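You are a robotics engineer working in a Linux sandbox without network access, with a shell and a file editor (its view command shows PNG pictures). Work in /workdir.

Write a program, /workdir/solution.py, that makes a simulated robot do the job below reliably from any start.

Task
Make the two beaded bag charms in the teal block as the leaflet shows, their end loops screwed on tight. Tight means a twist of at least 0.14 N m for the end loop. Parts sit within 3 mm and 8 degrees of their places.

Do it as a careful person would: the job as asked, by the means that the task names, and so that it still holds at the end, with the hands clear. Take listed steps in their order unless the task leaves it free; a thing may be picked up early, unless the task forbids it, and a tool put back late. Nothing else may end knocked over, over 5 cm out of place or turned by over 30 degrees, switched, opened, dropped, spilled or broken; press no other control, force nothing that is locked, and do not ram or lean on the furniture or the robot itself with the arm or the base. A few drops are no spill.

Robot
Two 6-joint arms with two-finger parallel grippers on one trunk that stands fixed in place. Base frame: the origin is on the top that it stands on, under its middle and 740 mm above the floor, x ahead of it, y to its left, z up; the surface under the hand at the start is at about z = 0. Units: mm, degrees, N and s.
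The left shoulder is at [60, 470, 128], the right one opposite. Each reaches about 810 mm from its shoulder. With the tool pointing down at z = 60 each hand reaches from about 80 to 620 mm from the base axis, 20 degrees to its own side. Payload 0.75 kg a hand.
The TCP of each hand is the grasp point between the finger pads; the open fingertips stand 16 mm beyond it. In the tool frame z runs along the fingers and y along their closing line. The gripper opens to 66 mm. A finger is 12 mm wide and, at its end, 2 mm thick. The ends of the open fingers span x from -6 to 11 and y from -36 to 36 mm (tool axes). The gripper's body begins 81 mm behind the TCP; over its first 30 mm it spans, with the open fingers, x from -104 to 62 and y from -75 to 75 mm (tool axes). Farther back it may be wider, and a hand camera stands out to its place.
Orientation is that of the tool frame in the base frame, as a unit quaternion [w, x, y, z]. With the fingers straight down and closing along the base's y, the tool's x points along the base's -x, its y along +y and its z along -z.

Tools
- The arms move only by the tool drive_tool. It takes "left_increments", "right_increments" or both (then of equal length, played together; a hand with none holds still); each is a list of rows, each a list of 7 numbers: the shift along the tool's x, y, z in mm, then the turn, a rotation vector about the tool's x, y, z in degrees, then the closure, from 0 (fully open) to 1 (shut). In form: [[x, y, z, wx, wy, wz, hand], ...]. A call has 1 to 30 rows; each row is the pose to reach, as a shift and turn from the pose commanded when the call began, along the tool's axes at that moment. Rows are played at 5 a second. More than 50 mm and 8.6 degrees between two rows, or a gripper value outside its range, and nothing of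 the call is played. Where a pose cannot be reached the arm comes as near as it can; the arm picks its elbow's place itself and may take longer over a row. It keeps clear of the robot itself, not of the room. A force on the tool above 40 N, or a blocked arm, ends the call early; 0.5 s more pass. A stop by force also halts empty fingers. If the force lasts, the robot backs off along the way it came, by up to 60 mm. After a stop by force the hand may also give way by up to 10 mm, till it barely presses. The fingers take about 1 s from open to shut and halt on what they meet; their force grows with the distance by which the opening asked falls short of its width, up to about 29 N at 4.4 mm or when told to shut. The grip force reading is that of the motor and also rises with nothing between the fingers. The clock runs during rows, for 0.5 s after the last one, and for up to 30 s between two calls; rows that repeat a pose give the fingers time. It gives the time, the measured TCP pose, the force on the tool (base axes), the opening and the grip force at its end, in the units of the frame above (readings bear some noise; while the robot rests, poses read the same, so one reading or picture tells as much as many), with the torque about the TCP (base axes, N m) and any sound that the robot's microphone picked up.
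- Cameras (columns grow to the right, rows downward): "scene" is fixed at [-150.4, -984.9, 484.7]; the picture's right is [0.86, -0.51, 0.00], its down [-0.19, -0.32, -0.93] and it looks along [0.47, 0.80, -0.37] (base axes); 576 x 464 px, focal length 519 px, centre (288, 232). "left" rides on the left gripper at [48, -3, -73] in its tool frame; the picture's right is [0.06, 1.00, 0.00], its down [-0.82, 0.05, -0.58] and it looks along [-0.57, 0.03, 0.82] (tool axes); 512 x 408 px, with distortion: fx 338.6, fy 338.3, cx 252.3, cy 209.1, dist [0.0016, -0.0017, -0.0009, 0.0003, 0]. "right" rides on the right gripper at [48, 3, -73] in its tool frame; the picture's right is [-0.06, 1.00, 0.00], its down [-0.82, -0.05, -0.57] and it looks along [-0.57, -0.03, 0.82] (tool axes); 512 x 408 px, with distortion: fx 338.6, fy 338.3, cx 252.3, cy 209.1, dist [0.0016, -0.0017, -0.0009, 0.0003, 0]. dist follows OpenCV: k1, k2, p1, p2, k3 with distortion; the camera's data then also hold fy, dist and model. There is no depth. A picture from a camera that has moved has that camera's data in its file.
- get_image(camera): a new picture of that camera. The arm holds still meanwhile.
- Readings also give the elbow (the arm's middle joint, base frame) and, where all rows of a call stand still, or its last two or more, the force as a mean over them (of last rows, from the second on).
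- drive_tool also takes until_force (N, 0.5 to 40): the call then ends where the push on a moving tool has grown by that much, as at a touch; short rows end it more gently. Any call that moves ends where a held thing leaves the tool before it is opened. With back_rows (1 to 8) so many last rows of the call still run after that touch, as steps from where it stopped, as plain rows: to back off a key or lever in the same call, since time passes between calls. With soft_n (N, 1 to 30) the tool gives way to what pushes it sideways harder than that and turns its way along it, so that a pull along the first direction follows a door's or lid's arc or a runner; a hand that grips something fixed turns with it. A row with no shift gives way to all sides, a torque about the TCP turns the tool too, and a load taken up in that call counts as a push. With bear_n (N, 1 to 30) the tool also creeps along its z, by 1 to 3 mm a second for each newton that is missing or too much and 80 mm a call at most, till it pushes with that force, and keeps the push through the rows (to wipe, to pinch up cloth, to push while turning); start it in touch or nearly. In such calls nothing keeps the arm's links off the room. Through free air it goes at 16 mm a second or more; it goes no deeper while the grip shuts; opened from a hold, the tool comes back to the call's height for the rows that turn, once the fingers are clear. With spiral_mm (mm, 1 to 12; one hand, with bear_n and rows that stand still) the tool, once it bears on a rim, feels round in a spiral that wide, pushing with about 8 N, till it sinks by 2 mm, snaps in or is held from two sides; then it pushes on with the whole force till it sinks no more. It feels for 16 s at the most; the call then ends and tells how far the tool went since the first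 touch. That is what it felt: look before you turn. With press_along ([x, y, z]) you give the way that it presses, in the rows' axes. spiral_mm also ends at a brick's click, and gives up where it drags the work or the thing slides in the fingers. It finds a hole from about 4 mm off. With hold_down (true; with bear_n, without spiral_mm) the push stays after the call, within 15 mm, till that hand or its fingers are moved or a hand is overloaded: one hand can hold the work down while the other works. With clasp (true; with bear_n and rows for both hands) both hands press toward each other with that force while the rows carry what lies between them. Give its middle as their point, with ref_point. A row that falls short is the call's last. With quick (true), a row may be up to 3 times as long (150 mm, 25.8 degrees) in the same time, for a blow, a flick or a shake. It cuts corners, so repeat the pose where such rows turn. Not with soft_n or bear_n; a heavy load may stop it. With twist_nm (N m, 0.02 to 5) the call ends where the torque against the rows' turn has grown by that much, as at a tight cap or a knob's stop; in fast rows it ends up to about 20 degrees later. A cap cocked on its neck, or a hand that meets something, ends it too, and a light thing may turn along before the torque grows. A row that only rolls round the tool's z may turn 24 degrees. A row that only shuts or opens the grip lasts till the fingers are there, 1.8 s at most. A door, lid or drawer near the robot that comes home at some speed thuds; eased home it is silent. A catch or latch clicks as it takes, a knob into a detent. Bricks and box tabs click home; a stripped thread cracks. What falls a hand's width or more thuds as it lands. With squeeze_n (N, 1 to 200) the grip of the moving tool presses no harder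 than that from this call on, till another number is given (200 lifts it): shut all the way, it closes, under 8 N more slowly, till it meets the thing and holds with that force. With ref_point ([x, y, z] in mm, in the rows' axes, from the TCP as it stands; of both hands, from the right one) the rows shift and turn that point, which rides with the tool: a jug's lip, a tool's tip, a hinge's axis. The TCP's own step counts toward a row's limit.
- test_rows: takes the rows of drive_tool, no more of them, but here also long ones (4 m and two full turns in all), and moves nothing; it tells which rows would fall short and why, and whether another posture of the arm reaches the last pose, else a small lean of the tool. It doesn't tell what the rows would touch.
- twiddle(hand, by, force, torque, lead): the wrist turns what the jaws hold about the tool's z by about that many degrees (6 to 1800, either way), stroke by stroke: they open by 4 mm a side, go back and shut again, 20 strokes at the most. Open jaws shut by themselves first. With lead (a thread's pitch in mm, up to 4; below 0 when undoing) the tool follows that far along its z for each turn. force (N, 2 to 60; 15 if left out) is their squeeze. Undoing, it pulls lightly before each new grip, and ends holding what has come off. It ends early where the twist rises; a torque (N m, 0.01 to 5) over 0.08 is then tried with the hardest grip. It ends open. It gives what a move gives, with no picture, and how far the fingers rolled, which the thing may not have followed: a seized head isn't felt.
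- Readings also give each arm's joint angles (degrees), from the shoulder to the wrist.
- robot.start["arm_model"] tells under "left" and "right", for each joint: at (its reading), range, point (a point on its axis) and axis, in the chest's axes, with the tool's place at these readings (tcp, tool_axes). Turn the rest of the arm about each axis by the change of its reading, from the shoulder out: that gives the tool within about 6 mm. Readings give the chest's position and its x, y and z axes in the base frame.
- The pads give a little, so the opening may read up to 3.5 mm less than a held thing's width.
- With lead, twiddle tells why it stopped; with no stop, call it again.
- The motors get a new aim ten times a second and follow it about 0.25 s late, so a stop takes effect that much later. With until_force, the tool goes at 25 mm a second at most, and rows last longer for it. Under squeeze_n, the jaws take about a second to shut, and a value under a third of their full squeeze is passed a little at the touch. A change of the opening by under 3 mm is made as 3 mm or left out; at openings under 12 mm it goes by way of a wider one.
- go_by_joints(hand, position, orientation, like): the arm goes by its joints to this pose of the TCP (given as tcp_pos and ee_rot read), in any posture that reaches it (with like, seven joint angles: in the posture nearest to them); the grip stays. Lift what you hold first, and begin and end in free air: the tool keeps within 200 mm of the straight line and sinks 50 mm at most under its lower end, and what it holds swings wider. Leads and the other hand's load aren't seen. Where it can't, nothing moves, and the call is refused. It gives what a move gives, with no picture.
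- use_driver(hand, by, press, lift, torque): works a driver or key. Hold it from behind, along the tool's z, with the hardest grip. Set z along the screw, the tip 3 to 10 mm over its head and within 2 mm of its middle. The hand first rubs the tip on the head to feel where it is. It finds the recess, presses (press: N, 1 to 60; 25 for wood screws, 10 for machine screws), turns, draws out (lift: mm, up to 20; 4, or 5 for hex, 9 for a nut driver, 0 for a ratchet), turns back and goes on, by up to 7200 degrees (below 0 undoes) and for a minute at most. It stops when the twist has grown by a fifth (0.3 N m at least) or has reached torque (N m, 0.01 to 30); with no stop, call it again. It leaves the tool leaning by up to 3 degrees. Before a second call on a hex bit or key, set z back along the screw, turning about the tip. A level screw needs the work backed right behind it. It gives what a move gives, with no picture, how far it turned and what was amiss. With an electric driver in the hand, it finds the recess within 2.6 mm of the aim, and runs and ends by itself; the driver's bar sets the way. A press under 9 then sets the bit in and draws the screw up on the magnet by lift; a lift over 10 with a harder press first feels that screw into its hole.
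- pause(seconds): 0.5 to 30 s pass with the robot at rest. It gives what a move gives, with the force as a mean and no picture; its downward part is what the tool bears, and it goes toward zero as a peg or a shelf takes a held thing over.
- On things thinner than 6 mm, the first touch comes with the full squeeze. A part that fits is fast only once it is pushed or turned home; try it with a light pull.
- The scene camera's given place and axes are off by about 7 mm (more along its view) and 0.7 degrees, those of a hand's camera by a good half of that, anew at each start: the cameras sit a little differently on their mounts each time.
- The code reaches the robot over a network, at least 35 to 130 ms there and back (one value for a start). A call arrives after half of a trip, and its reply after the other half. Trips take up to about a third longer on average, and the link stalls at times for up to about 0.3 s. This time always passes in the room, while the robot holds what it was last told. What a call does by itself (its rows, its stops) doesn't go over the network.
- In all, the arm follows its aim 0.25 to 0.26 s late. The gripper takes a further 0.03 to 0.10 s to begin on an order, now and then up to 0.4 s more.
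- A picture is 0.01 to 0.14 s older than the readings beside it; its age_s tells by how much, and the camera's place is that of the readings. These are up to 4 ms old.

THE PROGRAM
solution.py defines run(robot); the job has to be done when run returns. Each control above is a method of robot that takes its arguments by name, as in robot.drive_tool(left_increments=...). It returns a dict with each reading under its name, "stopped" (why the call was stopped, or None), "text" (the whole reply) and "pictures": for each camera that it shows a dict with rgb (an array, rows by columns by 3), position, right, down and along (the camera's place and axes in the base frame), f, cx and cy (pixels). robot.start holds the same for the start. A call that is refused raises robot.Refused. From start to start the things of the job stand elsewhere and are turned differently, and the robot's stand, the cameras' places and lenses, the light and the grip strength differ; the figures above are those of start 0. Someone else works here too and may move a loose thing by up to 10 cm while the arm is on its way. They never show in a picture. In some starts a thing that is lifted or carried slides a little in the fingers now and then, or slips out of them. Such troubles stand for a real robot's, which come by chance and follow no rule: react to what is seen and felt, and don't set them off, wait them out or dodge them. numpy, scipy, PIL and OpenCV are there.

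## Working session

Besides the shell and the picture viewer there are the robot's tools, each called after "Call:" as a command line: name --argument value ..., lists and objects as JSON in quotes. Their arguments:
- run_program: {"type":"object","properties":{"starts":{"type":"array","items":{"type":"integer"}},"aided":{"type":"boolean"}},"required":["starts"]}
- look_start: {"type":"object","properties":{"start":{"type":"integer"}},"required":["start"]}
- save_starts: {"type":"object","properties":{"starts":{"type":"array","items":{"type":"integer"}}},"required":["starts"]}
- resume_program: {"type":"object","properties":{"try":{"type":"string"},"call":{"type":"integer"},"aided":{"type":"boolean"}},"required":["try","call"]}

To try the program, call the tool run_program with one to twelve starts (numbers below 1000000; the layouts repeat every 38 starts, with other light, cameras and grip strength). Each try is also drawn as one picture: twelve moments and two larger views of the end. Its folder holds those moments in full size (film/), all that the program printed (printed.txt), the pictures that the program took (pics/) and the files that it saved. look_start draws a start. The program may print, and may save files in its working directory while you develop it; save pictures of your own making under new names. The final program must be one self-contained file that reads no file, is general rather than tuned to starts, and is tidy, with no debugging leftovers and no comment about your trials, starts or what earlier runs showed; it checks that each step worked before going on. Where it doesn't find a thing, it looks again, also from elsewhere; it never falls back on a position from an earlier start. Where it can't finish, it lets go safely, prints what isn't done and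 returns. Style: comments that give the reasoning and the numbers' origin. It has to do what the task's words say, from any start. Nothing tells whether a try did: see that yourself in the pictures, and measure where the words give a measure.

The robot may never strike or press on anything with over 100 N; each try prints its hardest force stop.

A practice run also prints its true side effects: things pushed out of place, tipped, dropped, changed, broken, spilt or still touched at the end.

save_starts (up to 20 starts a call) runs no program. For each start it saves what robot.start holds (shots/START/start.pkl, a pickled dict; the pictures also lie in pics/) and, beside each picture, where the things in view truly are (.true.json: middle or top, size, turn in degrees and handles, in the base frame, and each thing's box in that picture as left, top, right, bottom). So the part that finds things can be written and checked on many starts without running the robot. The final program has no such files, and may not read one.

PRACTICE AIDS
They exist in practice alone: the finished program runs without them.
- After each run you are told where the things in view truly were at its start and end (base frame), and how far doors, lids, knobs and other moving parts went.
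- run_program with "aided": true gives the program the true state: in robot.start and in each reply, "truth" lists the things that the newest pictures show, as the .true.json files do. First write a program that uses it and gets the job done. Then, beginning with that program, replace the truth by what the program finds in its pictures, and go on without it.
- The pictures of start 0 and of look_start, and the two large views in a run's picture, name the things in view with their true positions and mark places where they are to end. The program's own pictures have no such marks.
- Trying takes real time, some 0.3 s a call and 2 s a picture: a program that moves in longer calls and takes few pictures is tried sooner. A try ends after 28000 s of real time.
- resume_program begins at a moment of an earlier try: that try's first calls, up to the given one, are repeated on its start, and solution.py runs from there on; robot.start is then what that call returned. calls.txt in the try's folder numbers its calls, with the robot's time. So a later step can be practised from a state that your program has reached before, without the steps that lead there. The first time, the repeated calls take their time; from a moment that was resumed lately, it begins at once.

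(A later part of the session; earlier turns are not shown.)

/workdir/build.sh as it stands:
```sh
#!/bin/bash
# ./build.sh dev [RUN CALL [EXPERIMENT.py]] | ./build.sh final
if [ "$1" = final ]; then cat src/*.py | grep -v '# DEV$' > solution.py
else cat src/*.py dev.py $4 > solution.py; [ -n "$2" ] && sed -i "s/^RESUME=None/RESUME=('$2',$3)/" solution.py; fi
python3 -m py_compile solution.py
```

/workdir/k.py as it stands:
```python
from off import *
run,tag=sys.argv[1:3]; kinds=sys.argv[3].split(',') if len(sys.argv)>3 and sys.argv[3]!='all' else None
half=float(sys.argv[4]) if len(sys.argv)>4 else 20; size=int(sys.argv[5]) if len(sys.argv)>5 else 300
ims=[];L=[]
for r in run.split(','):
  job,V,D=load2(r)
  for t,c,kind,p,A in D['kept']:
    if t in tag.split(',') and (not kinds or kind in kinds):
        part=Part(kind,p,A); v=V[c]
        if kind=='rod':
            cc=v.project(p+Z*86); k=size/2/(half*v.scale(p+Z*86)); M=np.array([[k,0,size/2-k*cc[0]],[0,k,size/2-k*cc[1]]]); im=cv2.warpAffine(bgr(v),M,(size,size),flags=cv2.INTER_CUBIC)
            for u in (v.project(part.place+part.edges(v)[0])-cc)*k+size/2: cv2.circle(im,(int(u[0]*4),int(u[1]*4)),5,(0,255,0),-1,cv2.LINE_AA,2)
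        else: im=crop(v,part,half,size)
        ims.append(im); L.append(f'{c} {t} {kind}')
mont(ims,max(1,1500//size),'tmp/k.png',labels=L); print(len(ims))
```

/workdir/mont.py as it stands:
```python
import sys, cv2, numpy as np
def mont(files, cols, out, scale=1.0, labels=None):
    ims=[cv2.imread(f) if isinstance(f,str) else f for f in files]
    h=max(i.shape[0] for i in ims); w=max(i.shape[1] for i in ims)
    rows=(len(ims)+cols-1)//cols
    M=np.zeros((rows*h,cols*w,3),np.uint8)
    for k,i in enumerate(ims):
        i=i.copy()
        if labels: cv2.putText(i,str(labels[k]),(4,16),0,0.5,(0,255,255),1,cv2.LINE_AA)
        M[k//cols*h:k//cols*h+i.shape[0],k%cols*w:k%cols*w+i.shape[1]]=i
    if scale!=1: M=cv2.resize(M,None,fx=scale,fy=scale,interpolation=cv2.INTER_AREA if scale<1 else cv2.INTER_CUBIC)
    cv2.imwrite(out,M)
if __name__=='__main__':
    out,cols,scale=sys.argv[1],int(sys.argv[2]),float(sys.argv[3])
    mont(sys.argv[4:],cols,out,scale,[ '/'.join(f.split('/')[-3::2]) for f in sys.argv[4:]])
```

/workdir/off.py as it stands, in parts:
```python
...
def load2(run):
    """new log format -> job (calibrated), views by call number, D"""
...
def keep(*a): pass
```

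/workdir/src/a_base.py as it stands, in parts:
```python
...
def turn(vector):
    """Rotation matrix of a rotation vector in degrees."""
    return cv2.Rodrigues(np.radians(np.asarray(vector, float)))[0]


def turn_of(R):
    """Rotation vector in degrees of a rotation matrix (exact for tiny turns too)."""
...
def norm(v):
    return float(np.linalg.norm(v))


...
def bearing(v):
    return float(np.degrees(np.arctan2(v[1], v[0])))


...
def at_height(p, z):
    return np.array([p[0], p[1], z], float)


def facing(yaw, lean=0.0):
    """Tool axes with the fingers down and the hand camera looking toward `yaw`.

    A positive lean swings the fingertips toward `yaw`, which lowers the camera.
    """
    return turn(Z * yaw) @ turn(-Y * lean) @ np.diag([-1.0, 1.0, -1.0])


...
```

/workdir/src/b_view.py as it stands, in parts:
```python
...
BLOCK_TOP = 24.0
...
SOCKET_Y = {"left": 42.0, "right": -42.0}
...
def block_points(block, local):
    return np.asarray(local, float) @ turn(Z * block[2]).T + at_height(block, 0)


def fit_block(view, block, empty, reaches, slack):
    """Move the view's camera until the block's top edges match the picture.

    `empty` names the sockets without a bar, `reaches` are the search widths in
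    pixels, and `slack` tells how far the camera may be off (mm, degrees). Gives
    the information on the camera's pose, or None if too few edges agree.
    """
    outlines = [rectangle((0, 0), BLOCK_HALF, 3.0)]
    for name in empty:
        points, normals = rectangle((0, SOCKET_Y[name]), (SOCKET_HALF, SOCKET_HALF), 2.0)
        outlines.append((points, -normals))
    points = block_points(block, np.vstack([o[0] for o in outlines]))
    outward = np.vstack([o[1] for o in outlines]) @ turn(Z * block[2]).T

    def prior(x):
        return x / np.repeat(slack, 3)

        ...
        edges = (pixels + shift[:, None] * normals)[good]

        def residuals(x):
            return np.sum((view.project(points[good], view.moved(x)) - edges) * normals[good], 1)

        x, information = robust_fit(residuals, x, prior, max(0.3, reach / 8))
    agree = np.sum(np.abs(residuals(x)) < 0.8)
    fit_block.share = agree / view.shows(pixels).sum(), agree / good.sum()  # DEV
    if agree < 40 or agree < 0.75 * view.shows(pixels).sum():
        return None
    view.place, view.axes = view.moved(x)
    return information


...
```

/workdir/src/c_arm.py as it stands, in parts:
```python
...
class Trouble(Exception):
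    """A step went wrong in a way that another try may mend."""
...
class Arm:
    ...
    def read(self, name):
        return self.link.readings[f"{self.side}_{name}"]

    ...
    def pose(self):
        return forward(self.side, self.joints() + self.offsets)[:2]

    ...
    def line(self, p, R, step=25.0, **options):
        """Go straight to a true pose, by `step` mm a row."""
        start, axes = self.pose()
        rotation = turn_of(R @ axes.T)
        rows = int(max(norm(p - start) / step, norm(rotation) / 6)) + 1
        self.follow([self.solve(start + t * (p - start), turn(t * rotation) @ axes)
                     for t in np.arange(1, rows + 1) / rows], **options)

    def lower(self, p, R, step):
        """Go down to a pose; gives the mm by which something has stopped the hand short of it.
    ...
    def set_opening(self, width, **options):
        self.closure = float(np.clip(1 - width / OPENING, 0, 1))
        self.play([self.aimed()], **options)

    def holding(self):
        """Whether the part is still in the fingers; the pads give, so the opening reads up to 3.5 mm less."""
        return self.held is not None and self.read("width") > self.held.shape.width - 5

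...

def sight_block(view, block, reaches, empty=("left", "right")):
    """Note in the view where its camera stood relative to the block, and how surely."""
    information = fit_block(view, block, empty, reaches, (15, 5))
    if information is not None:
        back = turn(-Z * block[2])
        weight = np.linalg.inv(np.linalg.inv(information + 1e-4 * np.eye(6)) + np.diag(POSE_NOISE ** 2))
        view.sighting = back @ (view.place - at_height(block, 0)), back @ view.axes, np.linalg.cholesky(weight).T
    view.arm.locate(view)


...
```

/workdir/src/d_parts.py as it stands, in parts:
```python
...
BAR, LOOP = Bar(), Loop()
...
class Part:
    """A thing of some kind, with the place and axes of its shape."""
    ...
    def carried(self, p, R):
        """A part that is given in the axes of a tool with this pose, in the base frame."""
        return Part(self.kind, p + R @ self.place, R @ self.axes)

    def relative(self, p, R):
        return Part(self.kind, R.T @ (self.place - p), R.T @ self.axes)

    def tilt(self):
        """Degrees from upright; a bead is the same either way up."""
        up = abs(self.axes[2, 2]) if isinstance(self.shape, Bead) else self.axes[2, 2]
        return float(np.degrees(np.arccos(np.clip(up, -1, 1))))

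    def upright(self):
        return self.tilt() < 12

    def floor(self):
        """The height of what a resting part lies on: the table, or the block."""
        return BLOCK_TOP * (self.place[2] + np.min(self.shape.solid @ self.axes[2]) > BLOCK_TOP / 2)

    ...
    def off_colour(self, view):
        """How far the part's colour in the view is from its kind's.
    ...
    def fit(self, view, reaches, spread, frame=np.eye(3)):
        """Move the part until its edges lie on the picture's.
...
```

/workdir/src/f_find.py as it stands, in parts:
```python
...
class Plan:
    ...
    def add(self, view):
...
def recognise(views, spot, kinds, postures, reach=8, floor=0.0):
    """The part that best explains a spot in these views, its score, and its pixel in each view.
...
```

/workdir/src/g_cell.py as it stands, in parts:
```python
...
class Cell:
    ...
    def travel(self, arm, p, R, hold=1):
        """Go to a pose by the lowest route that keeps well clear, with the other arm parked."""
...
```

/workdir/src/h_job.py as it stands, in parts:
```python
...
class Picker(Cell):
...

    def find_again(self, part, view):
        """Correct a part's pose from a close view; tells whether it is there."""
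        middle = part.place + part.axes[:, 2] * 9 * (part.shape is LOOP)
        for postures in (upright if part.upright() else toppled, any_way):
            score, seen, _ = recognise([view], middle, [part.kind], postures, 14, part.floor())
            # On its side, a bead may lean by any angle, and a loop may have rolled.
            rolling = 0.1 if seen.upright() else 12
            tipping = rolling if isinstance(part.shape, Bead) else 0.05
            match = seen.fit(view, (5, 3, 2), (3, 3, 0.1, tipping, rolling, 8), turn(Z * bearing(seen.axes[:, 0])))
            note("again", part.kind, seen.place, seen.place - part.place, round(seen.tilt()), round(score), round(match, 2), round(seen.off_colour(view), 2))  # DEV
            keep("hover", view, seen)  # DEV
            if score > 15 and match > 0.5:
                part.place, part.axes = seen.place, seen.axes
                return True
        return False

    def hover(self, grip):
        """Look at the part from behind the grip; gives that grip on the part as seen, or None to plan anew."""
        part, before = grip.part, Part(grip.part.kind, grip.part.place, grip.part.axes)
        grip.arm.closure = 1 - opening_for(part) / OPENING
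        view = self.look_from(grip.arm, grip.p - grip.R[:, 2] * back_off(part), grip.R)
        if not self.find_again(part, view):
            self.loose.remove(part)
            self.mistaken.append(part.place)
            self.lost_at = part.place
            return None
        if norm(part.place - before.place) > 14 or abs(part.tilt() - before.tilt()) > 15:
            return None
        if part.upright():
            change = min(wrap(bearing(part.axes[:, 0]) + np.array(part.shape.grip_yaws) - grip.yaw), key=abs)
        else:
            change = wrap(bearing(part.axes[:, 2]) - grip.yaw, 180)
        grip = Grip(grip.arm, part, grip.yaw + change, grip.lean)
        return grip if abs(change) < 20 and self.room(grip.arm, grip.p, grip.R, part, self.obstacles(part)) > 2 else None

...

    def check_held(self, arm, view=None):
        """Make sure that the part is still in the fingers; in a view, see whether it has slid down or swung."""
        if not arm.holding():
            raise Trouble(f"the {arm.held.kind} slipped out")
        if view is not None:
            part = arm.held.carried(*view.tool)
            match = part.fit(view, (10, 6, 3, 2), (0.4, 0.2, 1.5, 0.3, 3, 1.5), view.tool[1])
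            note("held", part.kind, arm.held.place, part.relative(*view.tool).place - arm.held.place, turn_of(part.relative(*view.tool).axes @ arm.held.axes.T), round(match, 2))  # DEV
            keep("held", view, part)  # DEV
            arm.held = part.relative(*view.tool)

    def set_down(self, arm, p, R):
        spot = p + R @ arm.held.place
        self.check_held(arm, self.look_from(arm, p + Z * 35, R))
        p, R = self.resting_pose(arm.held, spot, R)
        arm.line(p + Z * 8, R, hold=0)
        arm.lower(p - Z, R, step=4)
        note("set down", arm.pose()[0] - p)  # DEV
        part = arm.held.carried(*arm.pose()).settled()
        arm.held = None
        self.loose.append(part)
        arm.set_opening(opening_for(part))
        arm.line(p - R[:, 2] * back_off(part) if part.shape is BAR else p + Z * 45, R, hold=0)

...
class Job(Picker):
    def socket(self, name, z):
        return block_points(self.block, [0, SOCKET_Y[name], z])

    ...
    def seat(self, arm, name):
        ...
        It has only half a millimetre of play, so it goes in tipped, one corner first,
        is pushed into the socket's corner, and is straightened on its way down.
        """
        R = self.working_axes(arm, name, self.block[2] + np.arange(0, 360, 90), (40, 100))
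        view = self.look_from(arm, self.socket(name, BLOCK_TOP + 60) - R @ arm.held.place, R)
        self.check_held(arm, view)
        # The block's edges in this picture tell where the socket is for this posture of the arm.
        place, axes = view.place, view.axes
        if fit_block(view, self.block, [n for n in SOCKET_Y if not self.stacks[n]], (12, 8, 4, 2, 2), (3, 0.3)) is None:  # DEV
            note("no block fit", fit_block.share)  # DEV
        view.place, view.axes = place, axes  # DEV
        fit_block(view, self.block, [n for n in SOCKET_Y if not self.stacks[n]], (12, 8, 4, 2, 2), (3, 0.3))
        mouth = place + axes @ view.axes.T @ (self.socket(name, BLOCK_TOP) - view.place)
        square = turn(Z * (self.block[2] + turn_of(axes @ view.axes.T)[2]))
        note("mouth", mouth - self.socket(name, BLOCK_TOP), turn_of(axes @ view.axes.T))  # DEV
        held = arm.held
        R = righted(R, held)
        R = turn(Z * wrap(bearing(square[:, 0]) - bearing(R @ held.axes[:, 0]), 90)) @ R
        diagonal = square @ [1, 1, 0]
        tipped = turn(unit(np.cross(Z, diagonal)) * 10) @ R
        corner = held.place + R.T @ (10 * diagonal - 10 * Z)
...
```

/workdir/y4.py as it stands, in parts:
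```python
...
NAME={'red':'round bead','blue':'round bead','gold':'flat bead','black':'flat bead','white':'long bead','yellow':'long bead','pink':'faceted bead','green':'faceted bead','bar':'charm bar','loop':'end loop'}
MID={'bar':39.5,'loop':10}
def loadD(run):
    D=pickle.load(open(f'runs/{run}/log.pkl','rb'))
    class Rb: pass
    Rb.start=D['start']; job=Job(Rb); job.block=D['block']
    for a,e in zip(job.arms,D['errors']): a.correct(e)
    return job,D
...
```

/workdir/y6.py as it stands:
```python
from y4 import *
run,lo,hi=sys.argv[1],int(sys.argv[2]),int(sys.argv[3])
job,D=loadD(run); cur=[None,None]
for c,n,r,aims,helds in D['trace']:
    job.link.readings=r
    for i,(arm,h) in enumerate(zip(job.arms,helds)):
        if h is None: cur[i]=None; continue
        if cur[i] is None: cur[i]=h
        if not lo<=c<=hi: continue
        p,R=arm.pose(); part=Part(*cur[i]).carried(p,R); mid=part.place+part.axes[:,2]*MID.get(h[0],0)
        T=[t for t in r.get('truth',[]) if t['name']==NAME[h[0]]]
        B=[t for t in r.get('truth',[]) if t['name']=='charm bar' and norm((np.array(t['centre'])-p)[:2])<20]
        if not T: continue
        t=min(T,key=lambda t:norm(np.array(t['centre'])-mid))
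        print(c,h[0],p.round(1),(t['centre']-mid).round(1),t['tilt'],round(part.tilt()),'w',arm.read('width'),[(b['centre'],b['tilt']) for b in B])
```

```bash
cd /workdir && grep -A22 'PUT loop right' runs/026_start1/notes.txt | cut -c1-130; cat > y5.py <<'EOF'
from y4 import *
for run in sys.argv[1:]:
    job,D=loadD(run); out=[]
    K={c:(t,kind,p,A) for t,c,kind,p,A in D['kept'] if t in('held',)}
    prev=None
    for c,n,r,aims,helds in D['trace']:
        if c-1 in K and prev is not None:
            job.link.readings=prev[0]
            for i,arm in enumerate(job.arms):
                h0,h1=prev[1][i],helds[i]
                if h0 and h1:
                    p,R=arm.pose(); es=[]
                    if R[2,2]>-0.99: continue
                    for h in(h0,h1):
                        part=Part(*h).carried(p,R); mid=part.place+part.axes[:,2]*MID.get(h[0],0)
                        T=[t for t in prev[0].get('truth',[]) if t['name']==NAME[h[0]]]
                        if T: t=min(T,key=lambda t:norm(np.array(t['centre'])-mid)); es.append(mid[2]-t['centre'][2])
                    if es: out.append('%s%d %.0f/%.0f'%(h[0][:3],c-1,*es))
        prev=(r,helds)
    print(run,'est-true z before/after:',' '.join(out))
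EOF
python3 y5.py 026_start1 026_start6 026_start4 026_start10; python3 k.py 026_start1 hover loop 30 300
```

```text
464 714 == PUT loop right
464 714 fetch loop right [ 376.4 -305.6    8. ] 240 50 13.3 [ 230.5 -169.2   13.6]
468 723 again loop [ 393.3 -279.8    7.9] [17.  25.8 -0.1] 90 20 0.4 0.18
468 723 again loop [ 393.3 -279.8    7.9] [17.  25.8 -0.1] 90 18 0.4 0.18
473 730 found loop [ 375.4 -305.6    8. ] 90 42 2
473 730 fetch loop right [ 375.4 -305.6    8. ] 240 50 18.1 [ 230.5 -169.2   13.6]
476 736 again loop [ 392.7 -279.2    7.9] [17.2 26.4 -0.1] 90 18 0.37 0.15
476 736 again loop [ 392.7 -279.2    7.9] [17.2 26.4 -0.1] 90 16 0.37 0.15
481 743 found loop [ 375.7 -305.9    8. ] 90 37 2
481 743 fetch loop right [ 375.7 -305.9    8. ] 240 50 24.1 [ 230.5 -169.2   13.6]
484 748 again loop [ 378.7 -303.     7.8] [ 3.   2.9 -0.2] 90 17 0.54 0.08
487 752 down loop [-0.7  0.4 -0.8]
488 753 gripped 15.2 28.2
489 753 taken loop [ 5.3 -0.2 10.5] [ 1.5 -0.2 -1.3] [3.1 1.4 2.7] 0.51
495 766 held loop [ 5.3 -0.2 10.5] [ 0.5 -0.3  0.8] [-0.   2.   3.5] 0.67
497 769 set down [-0.1  0.1  1.9]
499 771 fetch loop right [ 239.7 -174.6    6. ] 78 0 4.8 None
503 776 again loop [ 240.7 -176.2    6. ] [ 0.9 -1.7 -0. ] 0 37 0.81 0.08
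506 779 down loop [-0.7 -0.1 -1.2]
507 781 gripped 14.4 28.6
508 781 taken loop [ 4.   0.  10.5] [-0.   0.   0.1] [-0.2 -0.1  1.3] 0.67
512 786 held loop [ 4.   0.  10.5] [ 0.1 -0.  -0.9] [ 0.2  0.1 -1.3] 0.71
512 786 rod [ 0.4 -0.3  0. ] 11.2 0.82
026_start1 est-true z before/after: bar56 -1/-1 bar75 1/-1 red102 1/-2 gre122 2/-2 gol141 0/-1 bla178 -0/-1 whi198 -1/-2 blu218 -1/-3 blu234 -0/-1 bla253 -1/-2 gol274 -0/-1 pin298 -1/-4 yel319 2/-1 loo337 0/-1 loo375 -1/-2 loo377 -1/-2 loo512 0/1
026_start6 est-true z before/after: bar56 1/1 bar74 0/-1 red110 0/0 gre131 -0/0 gol173 1/-0 bla196 0/-0 whi234 0/-0 blu253 -0/-1 blu269 1/-0 bla289 0/-0 gol311 -0/0 pin330 0/1 pin347 0/0 yel386 -0/-0 loo426 -1/-2 loo557 0/3
026_start4 est-true z before/after: bar57 0/0 bar76 1/-0 red95 0/0 gre114 0/0 gol133 0/1 bla156 1/-0 whi179 -0/-0 blu201 -0/-1 blu217 1/1 bla239 -0/-1 gol262 1/2 pin295 -0/-2 yel316 1/-1 loo358 -0/0 loo477 -0/0 loo513 -0/-1
026_start10 est-true z before/after: bar56 1/1 bar75 1/0 red97 0/0 gre116 0/-1 gol139 -0/-0 bla162 1/1 whi199 1/0 blu218 0/-1 blu234 1/-0 bla254 1/0 gol273 0/1 pin293 1/-1 yel315 -0/-1 loo333 1/2 loo369 -1/-2 loo492 1/2
9
```

View /workdir/tmp/k.png

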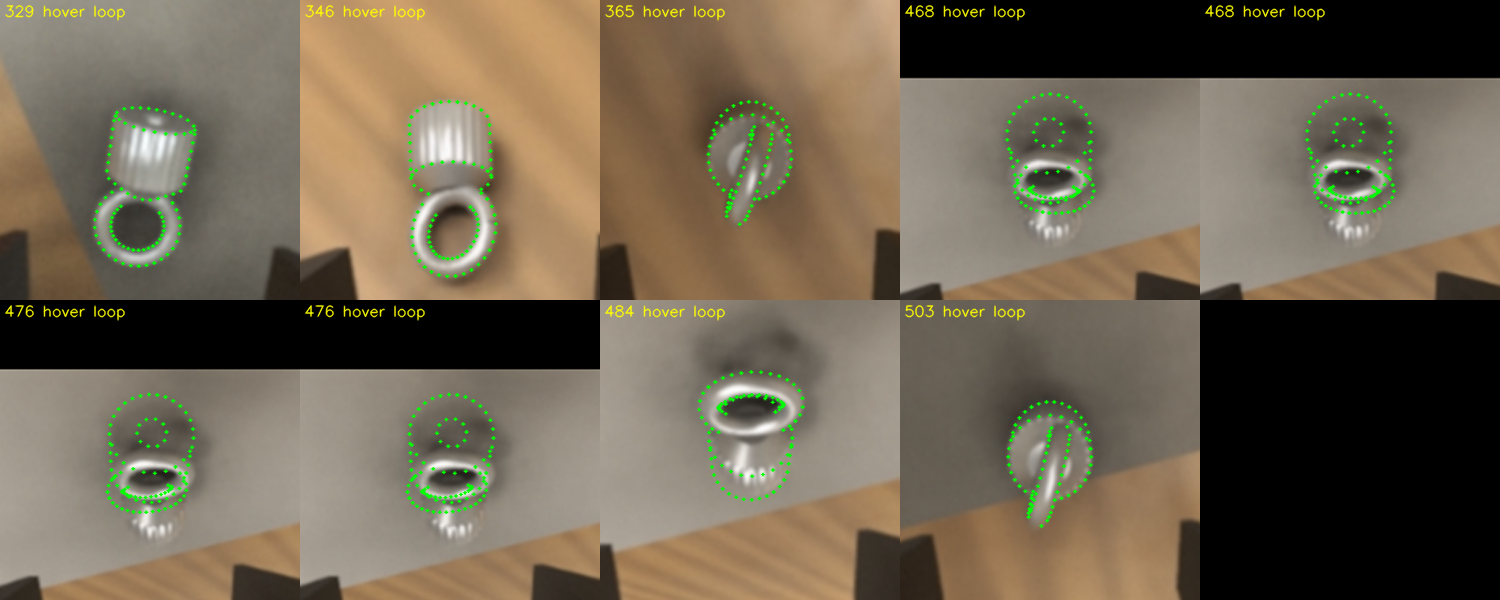

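```bash
cd /workdir && cat > y8.py <<'EOF'
from off import *
S=[]
for s in (1,4,6,10):
  job,V,D=load2(f'026_start{s}'); ref=None
  for t,c,kind,p,A in D['kept']:
    if t=='taken': ref=Part(kind,p,A).relative(*V[c].tool)
    if t=='held': S.append((s,c,ref,V[c]))
for spread in ((0.4,0.2,1.5,0.3,3,1.5),(0.03,0.05,1.5,0.2,3,1),(0.03,0.05,1,0.1,1.5,1)):
    out=[]
    for s,c,ref,v in S:
        part=ref.carried(*v.tool); m=part.fit(v,(10,6,3,2),spread,v.tool[1]); r=part.relative(*v.tool)
        out.append([*(r.place-ref.place),*turn_of(r.axes@ref.axes.T),m])
    out=np.array(out); print(spread,'dz',np.percentile(out[:,2],[0,5,50,95,100]),'ry',np.percentile(out[:,4],[0,5,50,95,100]),'m',np.percentile(out[:,6],[0,5,50]))
    print('   ',[(s,c,ref.kind,o[[2,4,6]].round(1).tolist()) for (s,c,ref,v),o in zip(S,out) if abs(o[2])>1.2 or abs(o[4])>4])
EOF
python3 y8.py; python3 y6.py 026_start6 152 160;  python3 y6.py 026_start6 365 373; python3 k.py 026_start6 taken,held gold,yellow,red 20 250
```

```text
(0.4, 0.2, 1.5, 0.3, 3, 1.5) dz [-2.3  -0.88  0.64  3.17  6.34] ry [-1.44 -0.87  0.46  3.07  7.84] m [0.5  0.59 0.85]
    [(1, 75, 'bar', [1.6, 0.4, 0.9]), (1, 102, 'red', [2.7, 0.5, 0.8]), (1, 122, 'green', [3.2, 1.9, 0.8]), (1, 218, 'blue', [1.4, 0.3, 0.9]), (1, 234, 'blue', [1.3, 0.1, 0.9]), (1, 298, 'pink', [3.3, 3.6, 0.7]), (1, 319, 'yellow', [3.5, 0.5, 0.9]), (1, 356, 'loop', [1.6, -0.5, 0.8]), (1, 377, 'loop', [1.3, 2.4, 0.6]), (4, 295, 'pink', [1.4, 3.4, 0.7]), (4, 316, 'yellow', [1.6, 0.4, 0.8]), (4, 340, 'loop', [1.6, 2.7, 0.7]), (4, 495, 'loop', [1.6, 2.3, 0.8]), (6, 95, 'red', [2.1, 1.7, 1.0]), (6, 158, 'gold', [5.7, 7.8, 0.8]), (6, 371, 'yellow', [6.3, 1.7, 0.6]), (6, 408, 'loop', [1.5, 2.6, 0.8]), (6, 426, 'loop', [1.3, 2.7, 0.6]), (6, 557, 'loop', [-2.3, -1.0,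 0.6]), (10, 116, 'green', [1.5, 1.9, 0.7]), (10, 293, 'pink', [1.8, 3.3, 0.8]), (10, 369, 'loop', [1.4, -0.5, 0.6]), (10, 492, 'loop', [-1.4, -0.0, 0.6])]
(0.03, 0.05, 1.5, 0.2, 3, 1) dz [-2.72 -0.4   0.07  1.4   2.94] ry [-9.46 -0.99  0.38  3.87 14.25] m [0.4  0.51 0.83]
    [(1, 122, 'green', [1.1, 4.8, 0.5]), (1, 298, 'pink', [1.6, 4.2, 0.7]), (1, 495, 'loop', [1.5, 1.5, 0.7]), (6, 95, 'red', [1.4, 1.5, 1.0]), (6, 158, 'gold', [2.9, 14.2, 0.6]), (6, 289, 'black', [-2.7, -9.5, 0.4]), (6, 371, 'yellow', [2.3, 8.0, 0.6])]
(0.03, 0.05, 1, 0.1, 1.5, 1) dz [-3.7  -0.42  0.06  1.07  2.05] ry [-2.14 -0.82  0.41  3.4   6.98] m [0.37 0.51 0.83]
    [(1, 298, 'pink', [1.4, 3.4, 0.6]), (1, 495, 'loop', [1.4, 1.4, 0.7]), (6, 95, 'red', [1.4, 1.4, 1.0]), (6, 289, 'black', [-3.7, 7.0, 0.5]), (6, 371, 'yellow', [2.1, 6.8, 0.6])]
154 gold [ 133.5 -303.3   49.7] [-5.3 -1.7 -0.3] 0 1 w 19.2 []
155 gold [ 134.  -305.6  109.8] [-5.8 -1.4 -0.3] 0 1 w 18.6 []
156 gold [205.9  77.9 109.5] [-3.8  0.4 -2.1] 1 1 w 18.2 []
157 gold [206.3  79.2  55.9] [-4.3  0.  -1.5] 1 1 w 18.2 []
159 gold [205.7  78.   32.6] [-3.6  0.2 -2.2] 1 1 w 18.2 []
160 gold [205.2  77.2  20.6] [-4.2  0.2 -2.3] 0 0 w 18.2 []
367 yellow [ 197.5 -393.    55.6] [-5.7 -0.5  0.1] 0 0 w 15.0 []
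368 yellow [ 196.9 -393.1  109.5] [-5.2 -0.3 -2.8] 0 0 w 15.0 []
369 yellow [ 181.  -219.6  111.1] [-6.2 -0.4 -3.5] 0 0 w 15.0 []
370 yellow [ 182.2 -221.9   55.9] [-6.3 -1.1 -2.2] 0 0 w 15.0 []
372 yellow [ 180.3 -222.3   37.9] [-5.4 -1.6 -2.2] 0 0 w 15.0 []
373 yellow [ 180.7 -221.5   27.7] [-5.8 -1.4 -2.1] 0 1 w 15.0 []
14
```

View /workdir/tmp/k.png

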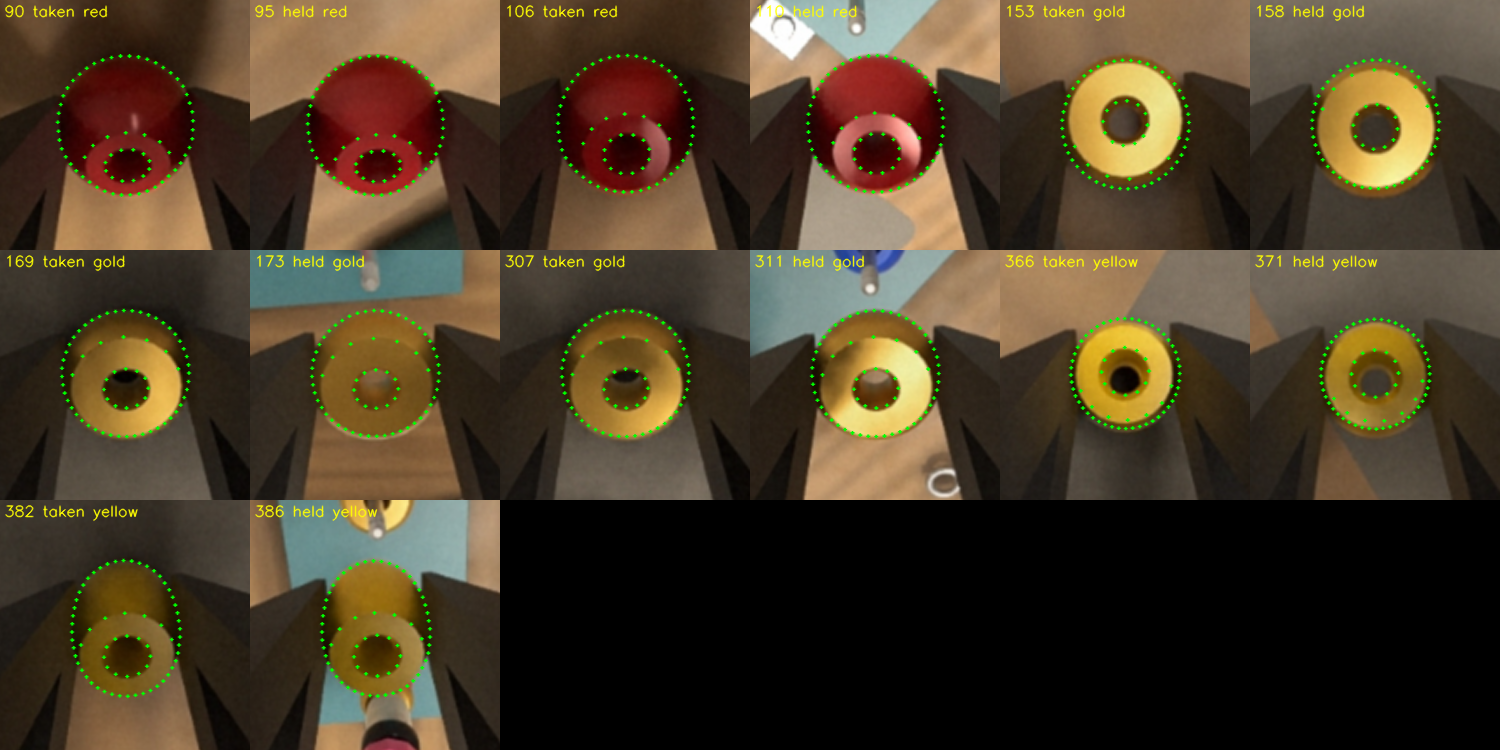

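```bash
cd /workdir && cat > y8.py <<'EOF'
from off import *
S=[]
for s in (1,4,6,10):
  job,V,D=load2(f'026_start{s}'); ref=None
  for t,c,kind,p,A in D['kept']:
    if t=='taken': ref=Part(kind,p,A).relative(*V[c].tool); lean=np.degrees(np.arcsin(V[c].tool[1][2,0]))
    if t=='held': S.append((s,c,ref,V[c],lean))
for spread in ((1.5,0.3,0.05,0.3,1,1.5),(1.5,0.3,0.15,0.3,0.5,1.5)):
    out=[]
    for s,c,ref,v,lean in S:
        part=ref.carried(*v.tool); m=part.fit(v,(10,6,3,2),spread,v.tool[1]); r=part.relative(*v.tool)
        out.append([*(r.place-ref.place),*turn_of(r.axes@ref.axes.T),m])
    out=np.array(out); print(spread,'dx',np.percentile(out[:,0],[0,5,50,95,100]),'dz',np.percentile(out[:,2],[0,100]),'ry',np.percentile(out[:,4],[0,5,50,95,100]),'m',np.percentile(out[:,6],[0,5,50]))
    print('   ',[(s,c,ref.kind,round(lean),o[[0,4,6]].round(1).tolist()) for (s,c,ref,v,lean),o in zip(S,out) if abs(o[0])>0.4 or abs(o[4])>3])
EOF
python3 y8.py; python3 y6.py 026_start6 286 292; python3 y6.py 026_start6 553 564; python3 y6.py 026_start10 490 499
```

```text
(1.5, 0.3, 0.05, 0.3, 1, 1.5) dx [-2.43 -0.26 -0.02  0.26  0.81] dz [-0.03  0.08] ry [-2.01 -1.    0.25  2.05  3.49] m [0.51 0.58 0.84]
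    [(1, 319, 'yellow', 0, [-0.5, -1.1, 0.6]), (1, 495, 'loop', -50, [0.8, 2.0, 0.7]), (6, 95, 'red', -15, [0.4, 0.3, 0.7]), (6, 289, 'black', 0, [-2.4, 2.2, 0.9]), (6, 371, 'yellow', 30, [-1.1, -0.9, 0.9]), (6, 408, 'loop', 40, [0.5, 3.5, 0.6])]
(1.5, 0.3, 0.15, 0.3, 0.5, 1.5) dx [-2.58 -0.43 -0.04  0.12  0.63] dz [-0.24  0.65] ry [-0.74 -0.67  0.21  1.13  2.  ] m [0.51 0.6  0.86]
    [(1, 102, 'red', 0, [-0.5, -0.6, 0.8]), (1, 122, 'green', 0, [-0.4, 0.4, 0.7]), (1, 319, 'yellow', 0, [-0.7, -0.7, 0.6]), (1, 495, 'loop', -50, [0.6, 1.7, 0.7]), (6, 289, 'black', 0, [-2.6, 1.1, 0.9]), (6, 371, 'yellow', 30, [-1.2, -0.7, 0.9])]
286 black [122.6  58.6  51.8] [-3.4  0.6 -0.1] 1 0 w 18.9 []
287 black [122.1  59.3 109.7] [-3.9  0.9  0. ] 1 0 w 18.9 []
288 black [268.  -49.9 165.7] [-1.1 -1.  -0. ] 1 0 w 18.2 [([260.0, -48.0, 63.0], 0)]
290 black [265.3 -48.9 141.7] [-1.5 -1.1 -0.1] 1 0 w 18.2 [([260.0, -48.0, 63.0], 0)]
291 black [264.  -48.1 134.2] [-1.1 -0.9 -0.6] 1 0 w 18.2 [([260.0, -48.0, 63.0], 0)]
292 black [264.5 -48.1 134.3] [-1.7 -0.9 -0.7] 0 0 w 18.2 [([260.0, -48.0, 63.0], 0)]
554 loop [ 187.5 -227.4   54. ] [-6.2 -2.1 -0.6] 0 0 w 14.4 []
555 loop [ 186.7 -227.6  110.8] [-6.4 -1.9 -0.4] 0 0 w 14.4 []
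556 loop [ 258.8 -129.5  167.8] [-6.3 -0.7 -0.3] 0 0 w 14.4 [([260.0, -132.0, 63.0], 0)]
558 loop [ 259.  -129.5  139.2] [-6.5 -0.7  0.2] 0 0 w 14.4 [([260.0, -132.0, 63.0], 0)]
559 loop [ 258.9 -129.6  131.9] [-6.4 -0.7 -0.5] 0 0 w 14.4 [([260.0, -132.0, 63.0], 0)]
560 loop [ 259.8 -129.1  131.7] [-6.4 -0.1 -0.3] 1 0 w 14.4 [([260.0, -132.0, 63.0], 0)]
561 loop [ 259.2 -128.4  131.8] [-5.8 -0.8 -0.3] 1 1 w 14.4 [([260.0, -132.0, 63.0], 0)]
562 loop [ 259.5 -128.2  131.8] [-6.1 -1.  -0.3] 1 1 w 14.4 [([260.0, -132.0, 63.0], 0)]
563 loop [ 259.8 -128.2  124.9] [-5.4 -0.   0.6] 0 1 w 14.4 [([260.0, -132.0, 63.0], 0)]
490 loop [ 295.1 -172.7  111.1] [-7.1  0.3  0.4] 1 1 w 14.0 []
491 loop [215.7 -80.9 166.2] [-8.  -0.5 -0.6] 0 1 w 14.0 [([210.0, -82.0, 63.0], 0)]
493 loop [217.4 -80.3 139.7] [-7.7 -0.1 -0.1] 1 1 w 14.0 [([210.0, -82.0, 63.0], 0)]
494 loop [216.3 -78.9 131.7] [-8.6 -0.5 -0.1] 1 1 w 14.0 [([210.0, -82.0, 63.0], 0)]
495 loop [216.7 -81.  131.5] [-8.1 -0.4  0. ] 1 0 w 14.0 [([210.0, -82.0, 63.0], 0)]
496 loop [215.7 -80.  131.3] [-8.  -0.4  0.2] 1 0 w 14.0 [([210.0, -82.0, 63.0], 0)]
497 loop [216.1 -80.5 131.4] [-7.4 -0.9  0.1] 1 0 w 14.0 [([210.0, -82.0, 63.0], 0)]
498 loop [216.9 -79.2 124.5] [-8.2 -0.2  0.1] 1 1 w 14.0 [([210.0, -82.0, 63.0], 1)]
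```

```bash
cd /workdir && python3 - <<'EOF'
def sub(path, old, new, count=1):
    s=open(path).read()
    assert old in s, (path, old[:60])
    open(path,'w').write(s.replace(old,new,count))
def cut(path, a, b, new):
    s=open(path).read(); i=s.index(a); j=s.index(b,i) if b else len(s)
    open(path,'w').write(s[:i]+new+s[j:])
H='src/h_job.py'
cut(H,'    def check_held(self','    def set_down','''    def check_held(self, arm, view=None):
        """Make sure that the part is still in the fingers; in a view, see whether it has slid or swung."""
        held = arm.held
        if not arm.holding():
            raise Trouble(f"the {held.kind} slipped out")
        if view is None:
            return
        near, far = held.carried(*view.tool), held.carried(*view.tool)
        spread = (2, 0.3, 0.05, 0.3, 1, 1.5)
        match = near.fit(view, (5, 3, 2), spread, view.tool[1])
        part = far if far.fit(view, (18, 12, 6, 3, 2), spread, view.tool[1]) > match + 0.1 else near
        keep("held", view, part)  # DEV
        arm.held = part.relative(*view.tool)
        # A slide toward the camera and one down the fingers look alike: half is put down to each.
        slide, sight = arm.held.place[0] - held.place[0], arm.held.place - arm.mount[0]
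        if slide > 0.6:
            arm.held.place -= sight / sight[0] * slide / 2
        note("held", part.kind, held.place, arm.held.place - held.place, turn_of(arm.held.axes @ held.axes.T), round(match, 2), "far" * (part is far))  # DEV

''')
cut(H,'    def find_again(self','    def hover(','''    def find_again(self, part, view):
        """Correct a part's pose from a close view; tells whether it is there."""
        def as_before(shape):
            return upright(shape) if part.upright() else [turn(Z * yaw) @ part.axes for yaw in range(-12, 13, 4)]

        middle = part.place + part.axes[:, 2] * 9 * (part.shape is LOOP)
        score, seen, _ = recognise([view], middle, [part.kind], as_before, 14, part.floor())
        # Seen end on, a shiny part shows few edges, so its known posture gets the benefit of the doubt.
        score += 8
        if score < 40:
            score, seen = max((score, seen), recognise([view], middle, [part.kind], any_way, 14, part.floor())[:2],
                              key=lambda found: found[0])
        # On its side, a bead may lean by any angle, and a loop may have rolled.
        rolling = 0.1 if seen.upright() else 12
        tipping = rolling if isinstance(part.shape, Bead) else 0.05
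        match = seen.fit(view, (5, 3, 2), (3, 3, 0.1, tipping, rolling, 8), turn(Z * bearing(seen.axes[:, 0])))
        note("again", part.kind, seen.place, seen.place - part.place, round(seen.tilt()), round(score), round(match, 2), round(seen.off_colour(view), 2))  # DEV
        keep("hover", view, seen)  # DEV
        if score < 18 or (score < 45 and match < 0.45):
            return False
        part.place, part.axes = seen.place, seen.axes
        return True

''')
cut(H,'        if fit_block(view, self.block, [n for','        mouth = place + axes','''        empty = [other for other, stack in self.stacks.items() if not stack]
        fit_block(view, self.block, empty, (12, 8, 4, 2, 2), (3, 0.3), 0.5)
        note("block fit", *fit_block.share)  # DEV
''')
B='src/b_view.py'
sub(B,'def fit_block(view, block, empty, reaches, slack):','def fit_block(view, block, empty, reaches, spread, share):')
sub(B,'''and `slack` tells how far the camera may be off (mm, degrees). Gives
    the information on the camera's pose, or None if too few edges agree.''','''and `spread` tells how far the camera may be off (mm, degrees). Gives the
    information on the camera's pose, or None if less than `share` of the edges agree.''')
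sub(B,'np.repeat(slack, 3)','np.repeat(spread, 3)')
sub(B,'agree < 0.75 * view','agree < share * view')
sub('src/c_arm.py','''def sight_block(view, block, reaches, empty=("left", "right")):''','''def sight_block(view, block, reaches):''')
sub('src/c_arm.py','fit_block(view, block, empty, reaches, (15, 5))','fit_block(view, block, SOCKET_Y, reaches, (15, 5), 0.75)')
EOF
./build.sh dev; cat > y8.py <<'EOF'
from off import *
# replay hover pictures with the new find_again
log=[]
def note(*a): log.append(a)
import off; off.note=note
for run in ('026_start1','026_start6','025_start10','025_start6','025_start9'):
  job,V,D=load2(run); N=open(f'runs/{run}/notes.txt').read().split('\n'); K=[k for k in D['kept'] if k[0]=='hover']; done=set()
  for t,c,kind,p,A in K:
    if c in done: continue
    done.add(c); l=[l for l in N if l.startswith(f'{c} ') and ' again ' in l][0]; d=np.array(l.split('[')[2].split(']')[0].split(),float)
    part=Part(kind,p-d,A); ok=job.find_again(part,V[c]); a=log[-1]
    if not ok or a[5]<35 or a[6]<0.55 or norm(part.place-p)>1.5: print(run,c,ok,a[1:],'was',l.split(']')[-1])
EOF
python3 y8.py
```

```text
026_start1 86 False ('red', array([ 57.63, 163.15,  10.8 ]), array([-4.98,  4.33,  1.8 ]), 90, -59, 0.0, np.float64(0.89)) was  0 -69 0.0 0.89
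026_start1 468 False ('loop', array([ 388.56, -300.31,    7.95]), array([12.23,  5.31, -0.1 ]), 90, 13, 0.37, np.float64(0.08)) was  90 20 0.4 0.18
026_start1 476 False ('loop', array([ 388.07, -300.46,    7.98]), array([12.6 ,  5.11, -0.05]), 90, 14, 0.33, np.float64(0.08)) was  90 18 0.37 0.15
026_start1 484 True ('loop', array([ 378.64, -302.96,    7.78]), array([ 2.93,  2.96, -0.21]), 90, 26, 0.53, np.float64(0.08)) was  90 17 0.54 0.08
026_start6 142 True ('gold', array([ 130.49, -312.96,    4.49]), array([-1.2,  0.8,  0. ]), 0, 69, 0.45, np.float64(0.21)) was  0 61 0.45 0.21
025_start10 522 False ('loop', array([156.6 , -81.59,   8.  ]), array([13.79, -2.07,  0.04]), 90, 26, 0.39, np.float64(0.1)) was  90 28 0.54 0.12
025_start6 80 False ('bar', array([203.1 ,  77.58,  10.86]), array([-12.25,   1.39,   0.66]), 90, 21, 0.25, np.float64(0.07)) was  90 11 0.25 0.08
025_start6 192 True ('gold', array([ 130.64, -313.13,    4.49]), array([-0.96,  0.44,  0.  ]), 0, 70, 0.48, np.float64(0.2)) was  0 62 0.46 0.2
025_start6 582 True ('loop', array([ 191.44, -225.63,    6.03]), array([ 0.6, -0.6,  0. ]), 0, 33, 0.69, np.float64(0.11)) was  0 25 0.68 0.11
```

```bash
cd /workdir && cat > x3.py <<'EOF'

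# fault injection
FAULTS={('gold','left'):'side',('black','right'):'onblock',('white','left'):'entered',('blue','right'):'table',('black','left'):'tip',('loop','left'):'caught',('loop','right'):'miss',('pink','left'):'side',('yellow','right'):'table'}
def _drop(arm):
    arm.set_opening(45); arm.set_opening(0); note('FAULT dropped',arm.pose()[0])
_over=Job.over_tip
def _over2(self,arm,name,R,miss):
    f=FAULTS.pop((arm.held.kind,name),None)
    if f=='side':
        self.travel(arm,self.socket(name,150)+np.array([12,-np.sign(SOCKET_Y[name])*20,0]),R); _drop(arm)
    if f=='table':
        p=arm.pose()[0]; self.travel(arm,at_height(p,110),arm.pose()[1]); _drop(arm)
    if f=='onblock':
        p=block_points(self.block,[18,0,BLOCK_TOP+22]); Rb=facing(self.block[2]+90); self.travel(arm,at_height(p,170),Rb); arm.line(p,Rb); _drop(arm); arm.line(at_height(p,170),Rb)
    if f=='miss':
        FAULTS[arm.held.kind,name]='side'; return _over(self,arm,name,R,(0,4.5))
    p,R=_over(self,arm,name,R,miss)
    if f=='tip': _drop(arm); self.check_held(arm)
    if f=='entered': arm.lower(p-Z*8,R,3); _drop(arm); self.check_held(arm)
    if f=='caught': p=p-Z*3.5
    return p,R
Job.over_tip=_over2
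EOF
./build.sh dev "" "" x3.py
```

```text
(no output)
```

Call:
run_program --starts '[10,3]' --aided true

```text
start 10: the program ran to its end; ended at 1441 s after 882 calls; force stops 0; side effects: none; picture: runs/027_start10/film.png
truly, at the start (base frame, mm): charm bar middle [160.0, 127.0, 49.0], turned -105.0 degrees; round bead middle [4.0, 118.0, 9.0], turned -59.0 degrees; flat bead middle [137.0, -114.0, 5.0], turned -42.0 degrees; long bead middle [74.0, -40.0, 10.0], turned 127.0 degrees; flat bead middle [174.0, -236.0, 5.0], turned 127.0 degrees; faceted bead middle [270.0, -171.0, 8.0], turned -24.0 degrees; charm bar middle [242.0, -219.0, 49.0], turned -80.0 degrees; faceted bead middle [84.0, -191.0, 8.0], turned 21.0 degrees; flat bead middle [119.0, -34.0, 5.0], turned -56.0 degrees; round bead middle [251.0, 167.0, 9.0], turned 14.0 degrees; flat bead middle [88.0, -260.0, 5.0], turned -9.0 degrees; long bead middle [166.0, -177.0, 10.0], turned 54.0 degrees; end loop middle [313.0, 88.0, 8.0], turned 108.0 degrees; leaflet middle [513.0, 68.0, 133.0], turned -91.0 degrees; bead pattern card middle [453.0, -358.0, 133.0], turned -128.0 degrees
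truly, at the end (base frame, mm): charm bar middle [210.0, 2.0, 63.0], turned -93.0 degrees; round bead middle [211.0, 2.0, 43.0], turned 46.0 degrees; flat bead middle [210.0, 3.0, 56.0], turned 24.0 degrees; long bead middle [210.0, 3.0, 71.0], turned 173.0 degrees; flat bead middle [211.0, -82.0, 53.0], turned 123.0 degrees; faceted bead middle [210.0, 3.0, 97.0], turned -41.0 degrees; charm bar middle [210.0, -82.0, 63.0], turned -92.0 degrees; faceted bead middle [211.0, -82.0, 41.0], turned 48.0 degrees; flat bead middle [210.0, 3.0, 85.0], turned -46.0 degrees; round bead middle [210.0, -82.0, 67.0], turned 102.0 degrees; flat bead middle [211.0, -82.0, 80.0], turned -37.0 degrees; long bead middle [211.0, -82.0, 95.0], turned 34.0 degrees; end loop middle [211.0, 2.0, 121.0], turned -13.0 degrees; end loop middle [210.0, -83.0, 121.0], turned -118.0 degrees; bead pattern card middle [453.0, -358.0, 133.0], turned -128.0 degrees; sign post middle [253.0, -783.0, 103.0], turned 90.0 degrees
done 882
troubles: ['144 236 TROUBLE the gold slipped out', '243 370 TROUBLE the white slipped out', '282 426 TROUBLE the blue slipped out', '332 494 TROUBLE the black slipped out', '379 550 TROUBLE the pink slipped out', '548 910 TROUBLE the yellow slipped out']

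start 3: the program ran to its end; ended at 721 s after 368 calls; force stops 0; side effects: none; picture: runs/027_start3/film.png
truly, at the start (base frame, mm): charm bar middle [188.0, -48.0, 49.0], turned -125.0 degrees; round bead middle [167.0, 34.0, 9.0], turned 58.0 degrees; flat bead middle [135.0, -253.0, 5.0], turned 118.0 degrees; long bead middle [260.0, 151.0, 10.0], turned 176.0 degrees; flat bead middle [189.0, -317.0, 5.0], turned 130.0 degrees; faceted bead middle [381.0, 255.0, 8.0], turned 159.0 degrees; charm bar middle [406.0, -196.0, 49.0], turned -46.0 degrees; faceted bead middle [302.0, -294.0, 8.0], turned -165.0 degrees; flat bead middle [167.0, 215.0, 5.0], turned -94.0 degrees; round bead middle [271.0, 81.0, 9.0], turned 125.0 degrees; flat bead middle [246.0, -405.0, 5.0], turned -48.0 degrees; long bead middle [219.0, -211.0, 10.0], turned 55.0 degrees; end loop middle [386.0, 127.0, 8.0], turned -143.0 degrees; end loop middle [168.0, -201.0, 8.0], turned 85.0 degrees; leaflet middle [556.0, -93.0, 133.0], turned -90.0 degrees
truly, at the end (base frame, mm): charm bar middle [260.0, -48.0, 63.0], turned -90.0 degrees; round bead middle [260.0, -49.0, 43.0], turned 23.0 degrees; flat bead middle [270.0, -70.0, 29.0], turned 79.0 degrees; long bead middle [260.0, 151.0, 10.0], turned 176.0 degrees; flat bead middle [189.0, -317.0, 5.0], turned 130.0 degrees; faceted bead middle [381.0, 255.0, 8.0], turned 159.0 degrees; charm bar middle [260.0, -132.0, 63.0], turned 0.0 degrees; faceted bead middle [260.0, -133.0, 42.0], turned -143.0 degrees; flat bead middle [167.0, 215.0, 5.0], turned -94.0 degrees; round bead middle [271.0, 81.0, 9.0], turned 125.0 degrees; flat bead middle [246.0, -405.0, 5.0], turned -48.0 degrees; long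 bead middle [219.0, -211.0, 10.0], turned 55.0 degrees; end loop middle [386.0, 127.0, 8.0], turned -143.0 degrees; end loop middle [168.0, -201.0, 8.0], turned 85.0 degrees; bead pattern card middle [486.0, -534.0, 133.0], turned -74.0 degrees; leaflet middle [564.0, 760.0, 133.0], turned -90.0 degrees
FAILED GiveUp('the gold was not found')
troubles: ['147 213 TROUBLE the gold slipped out']
```

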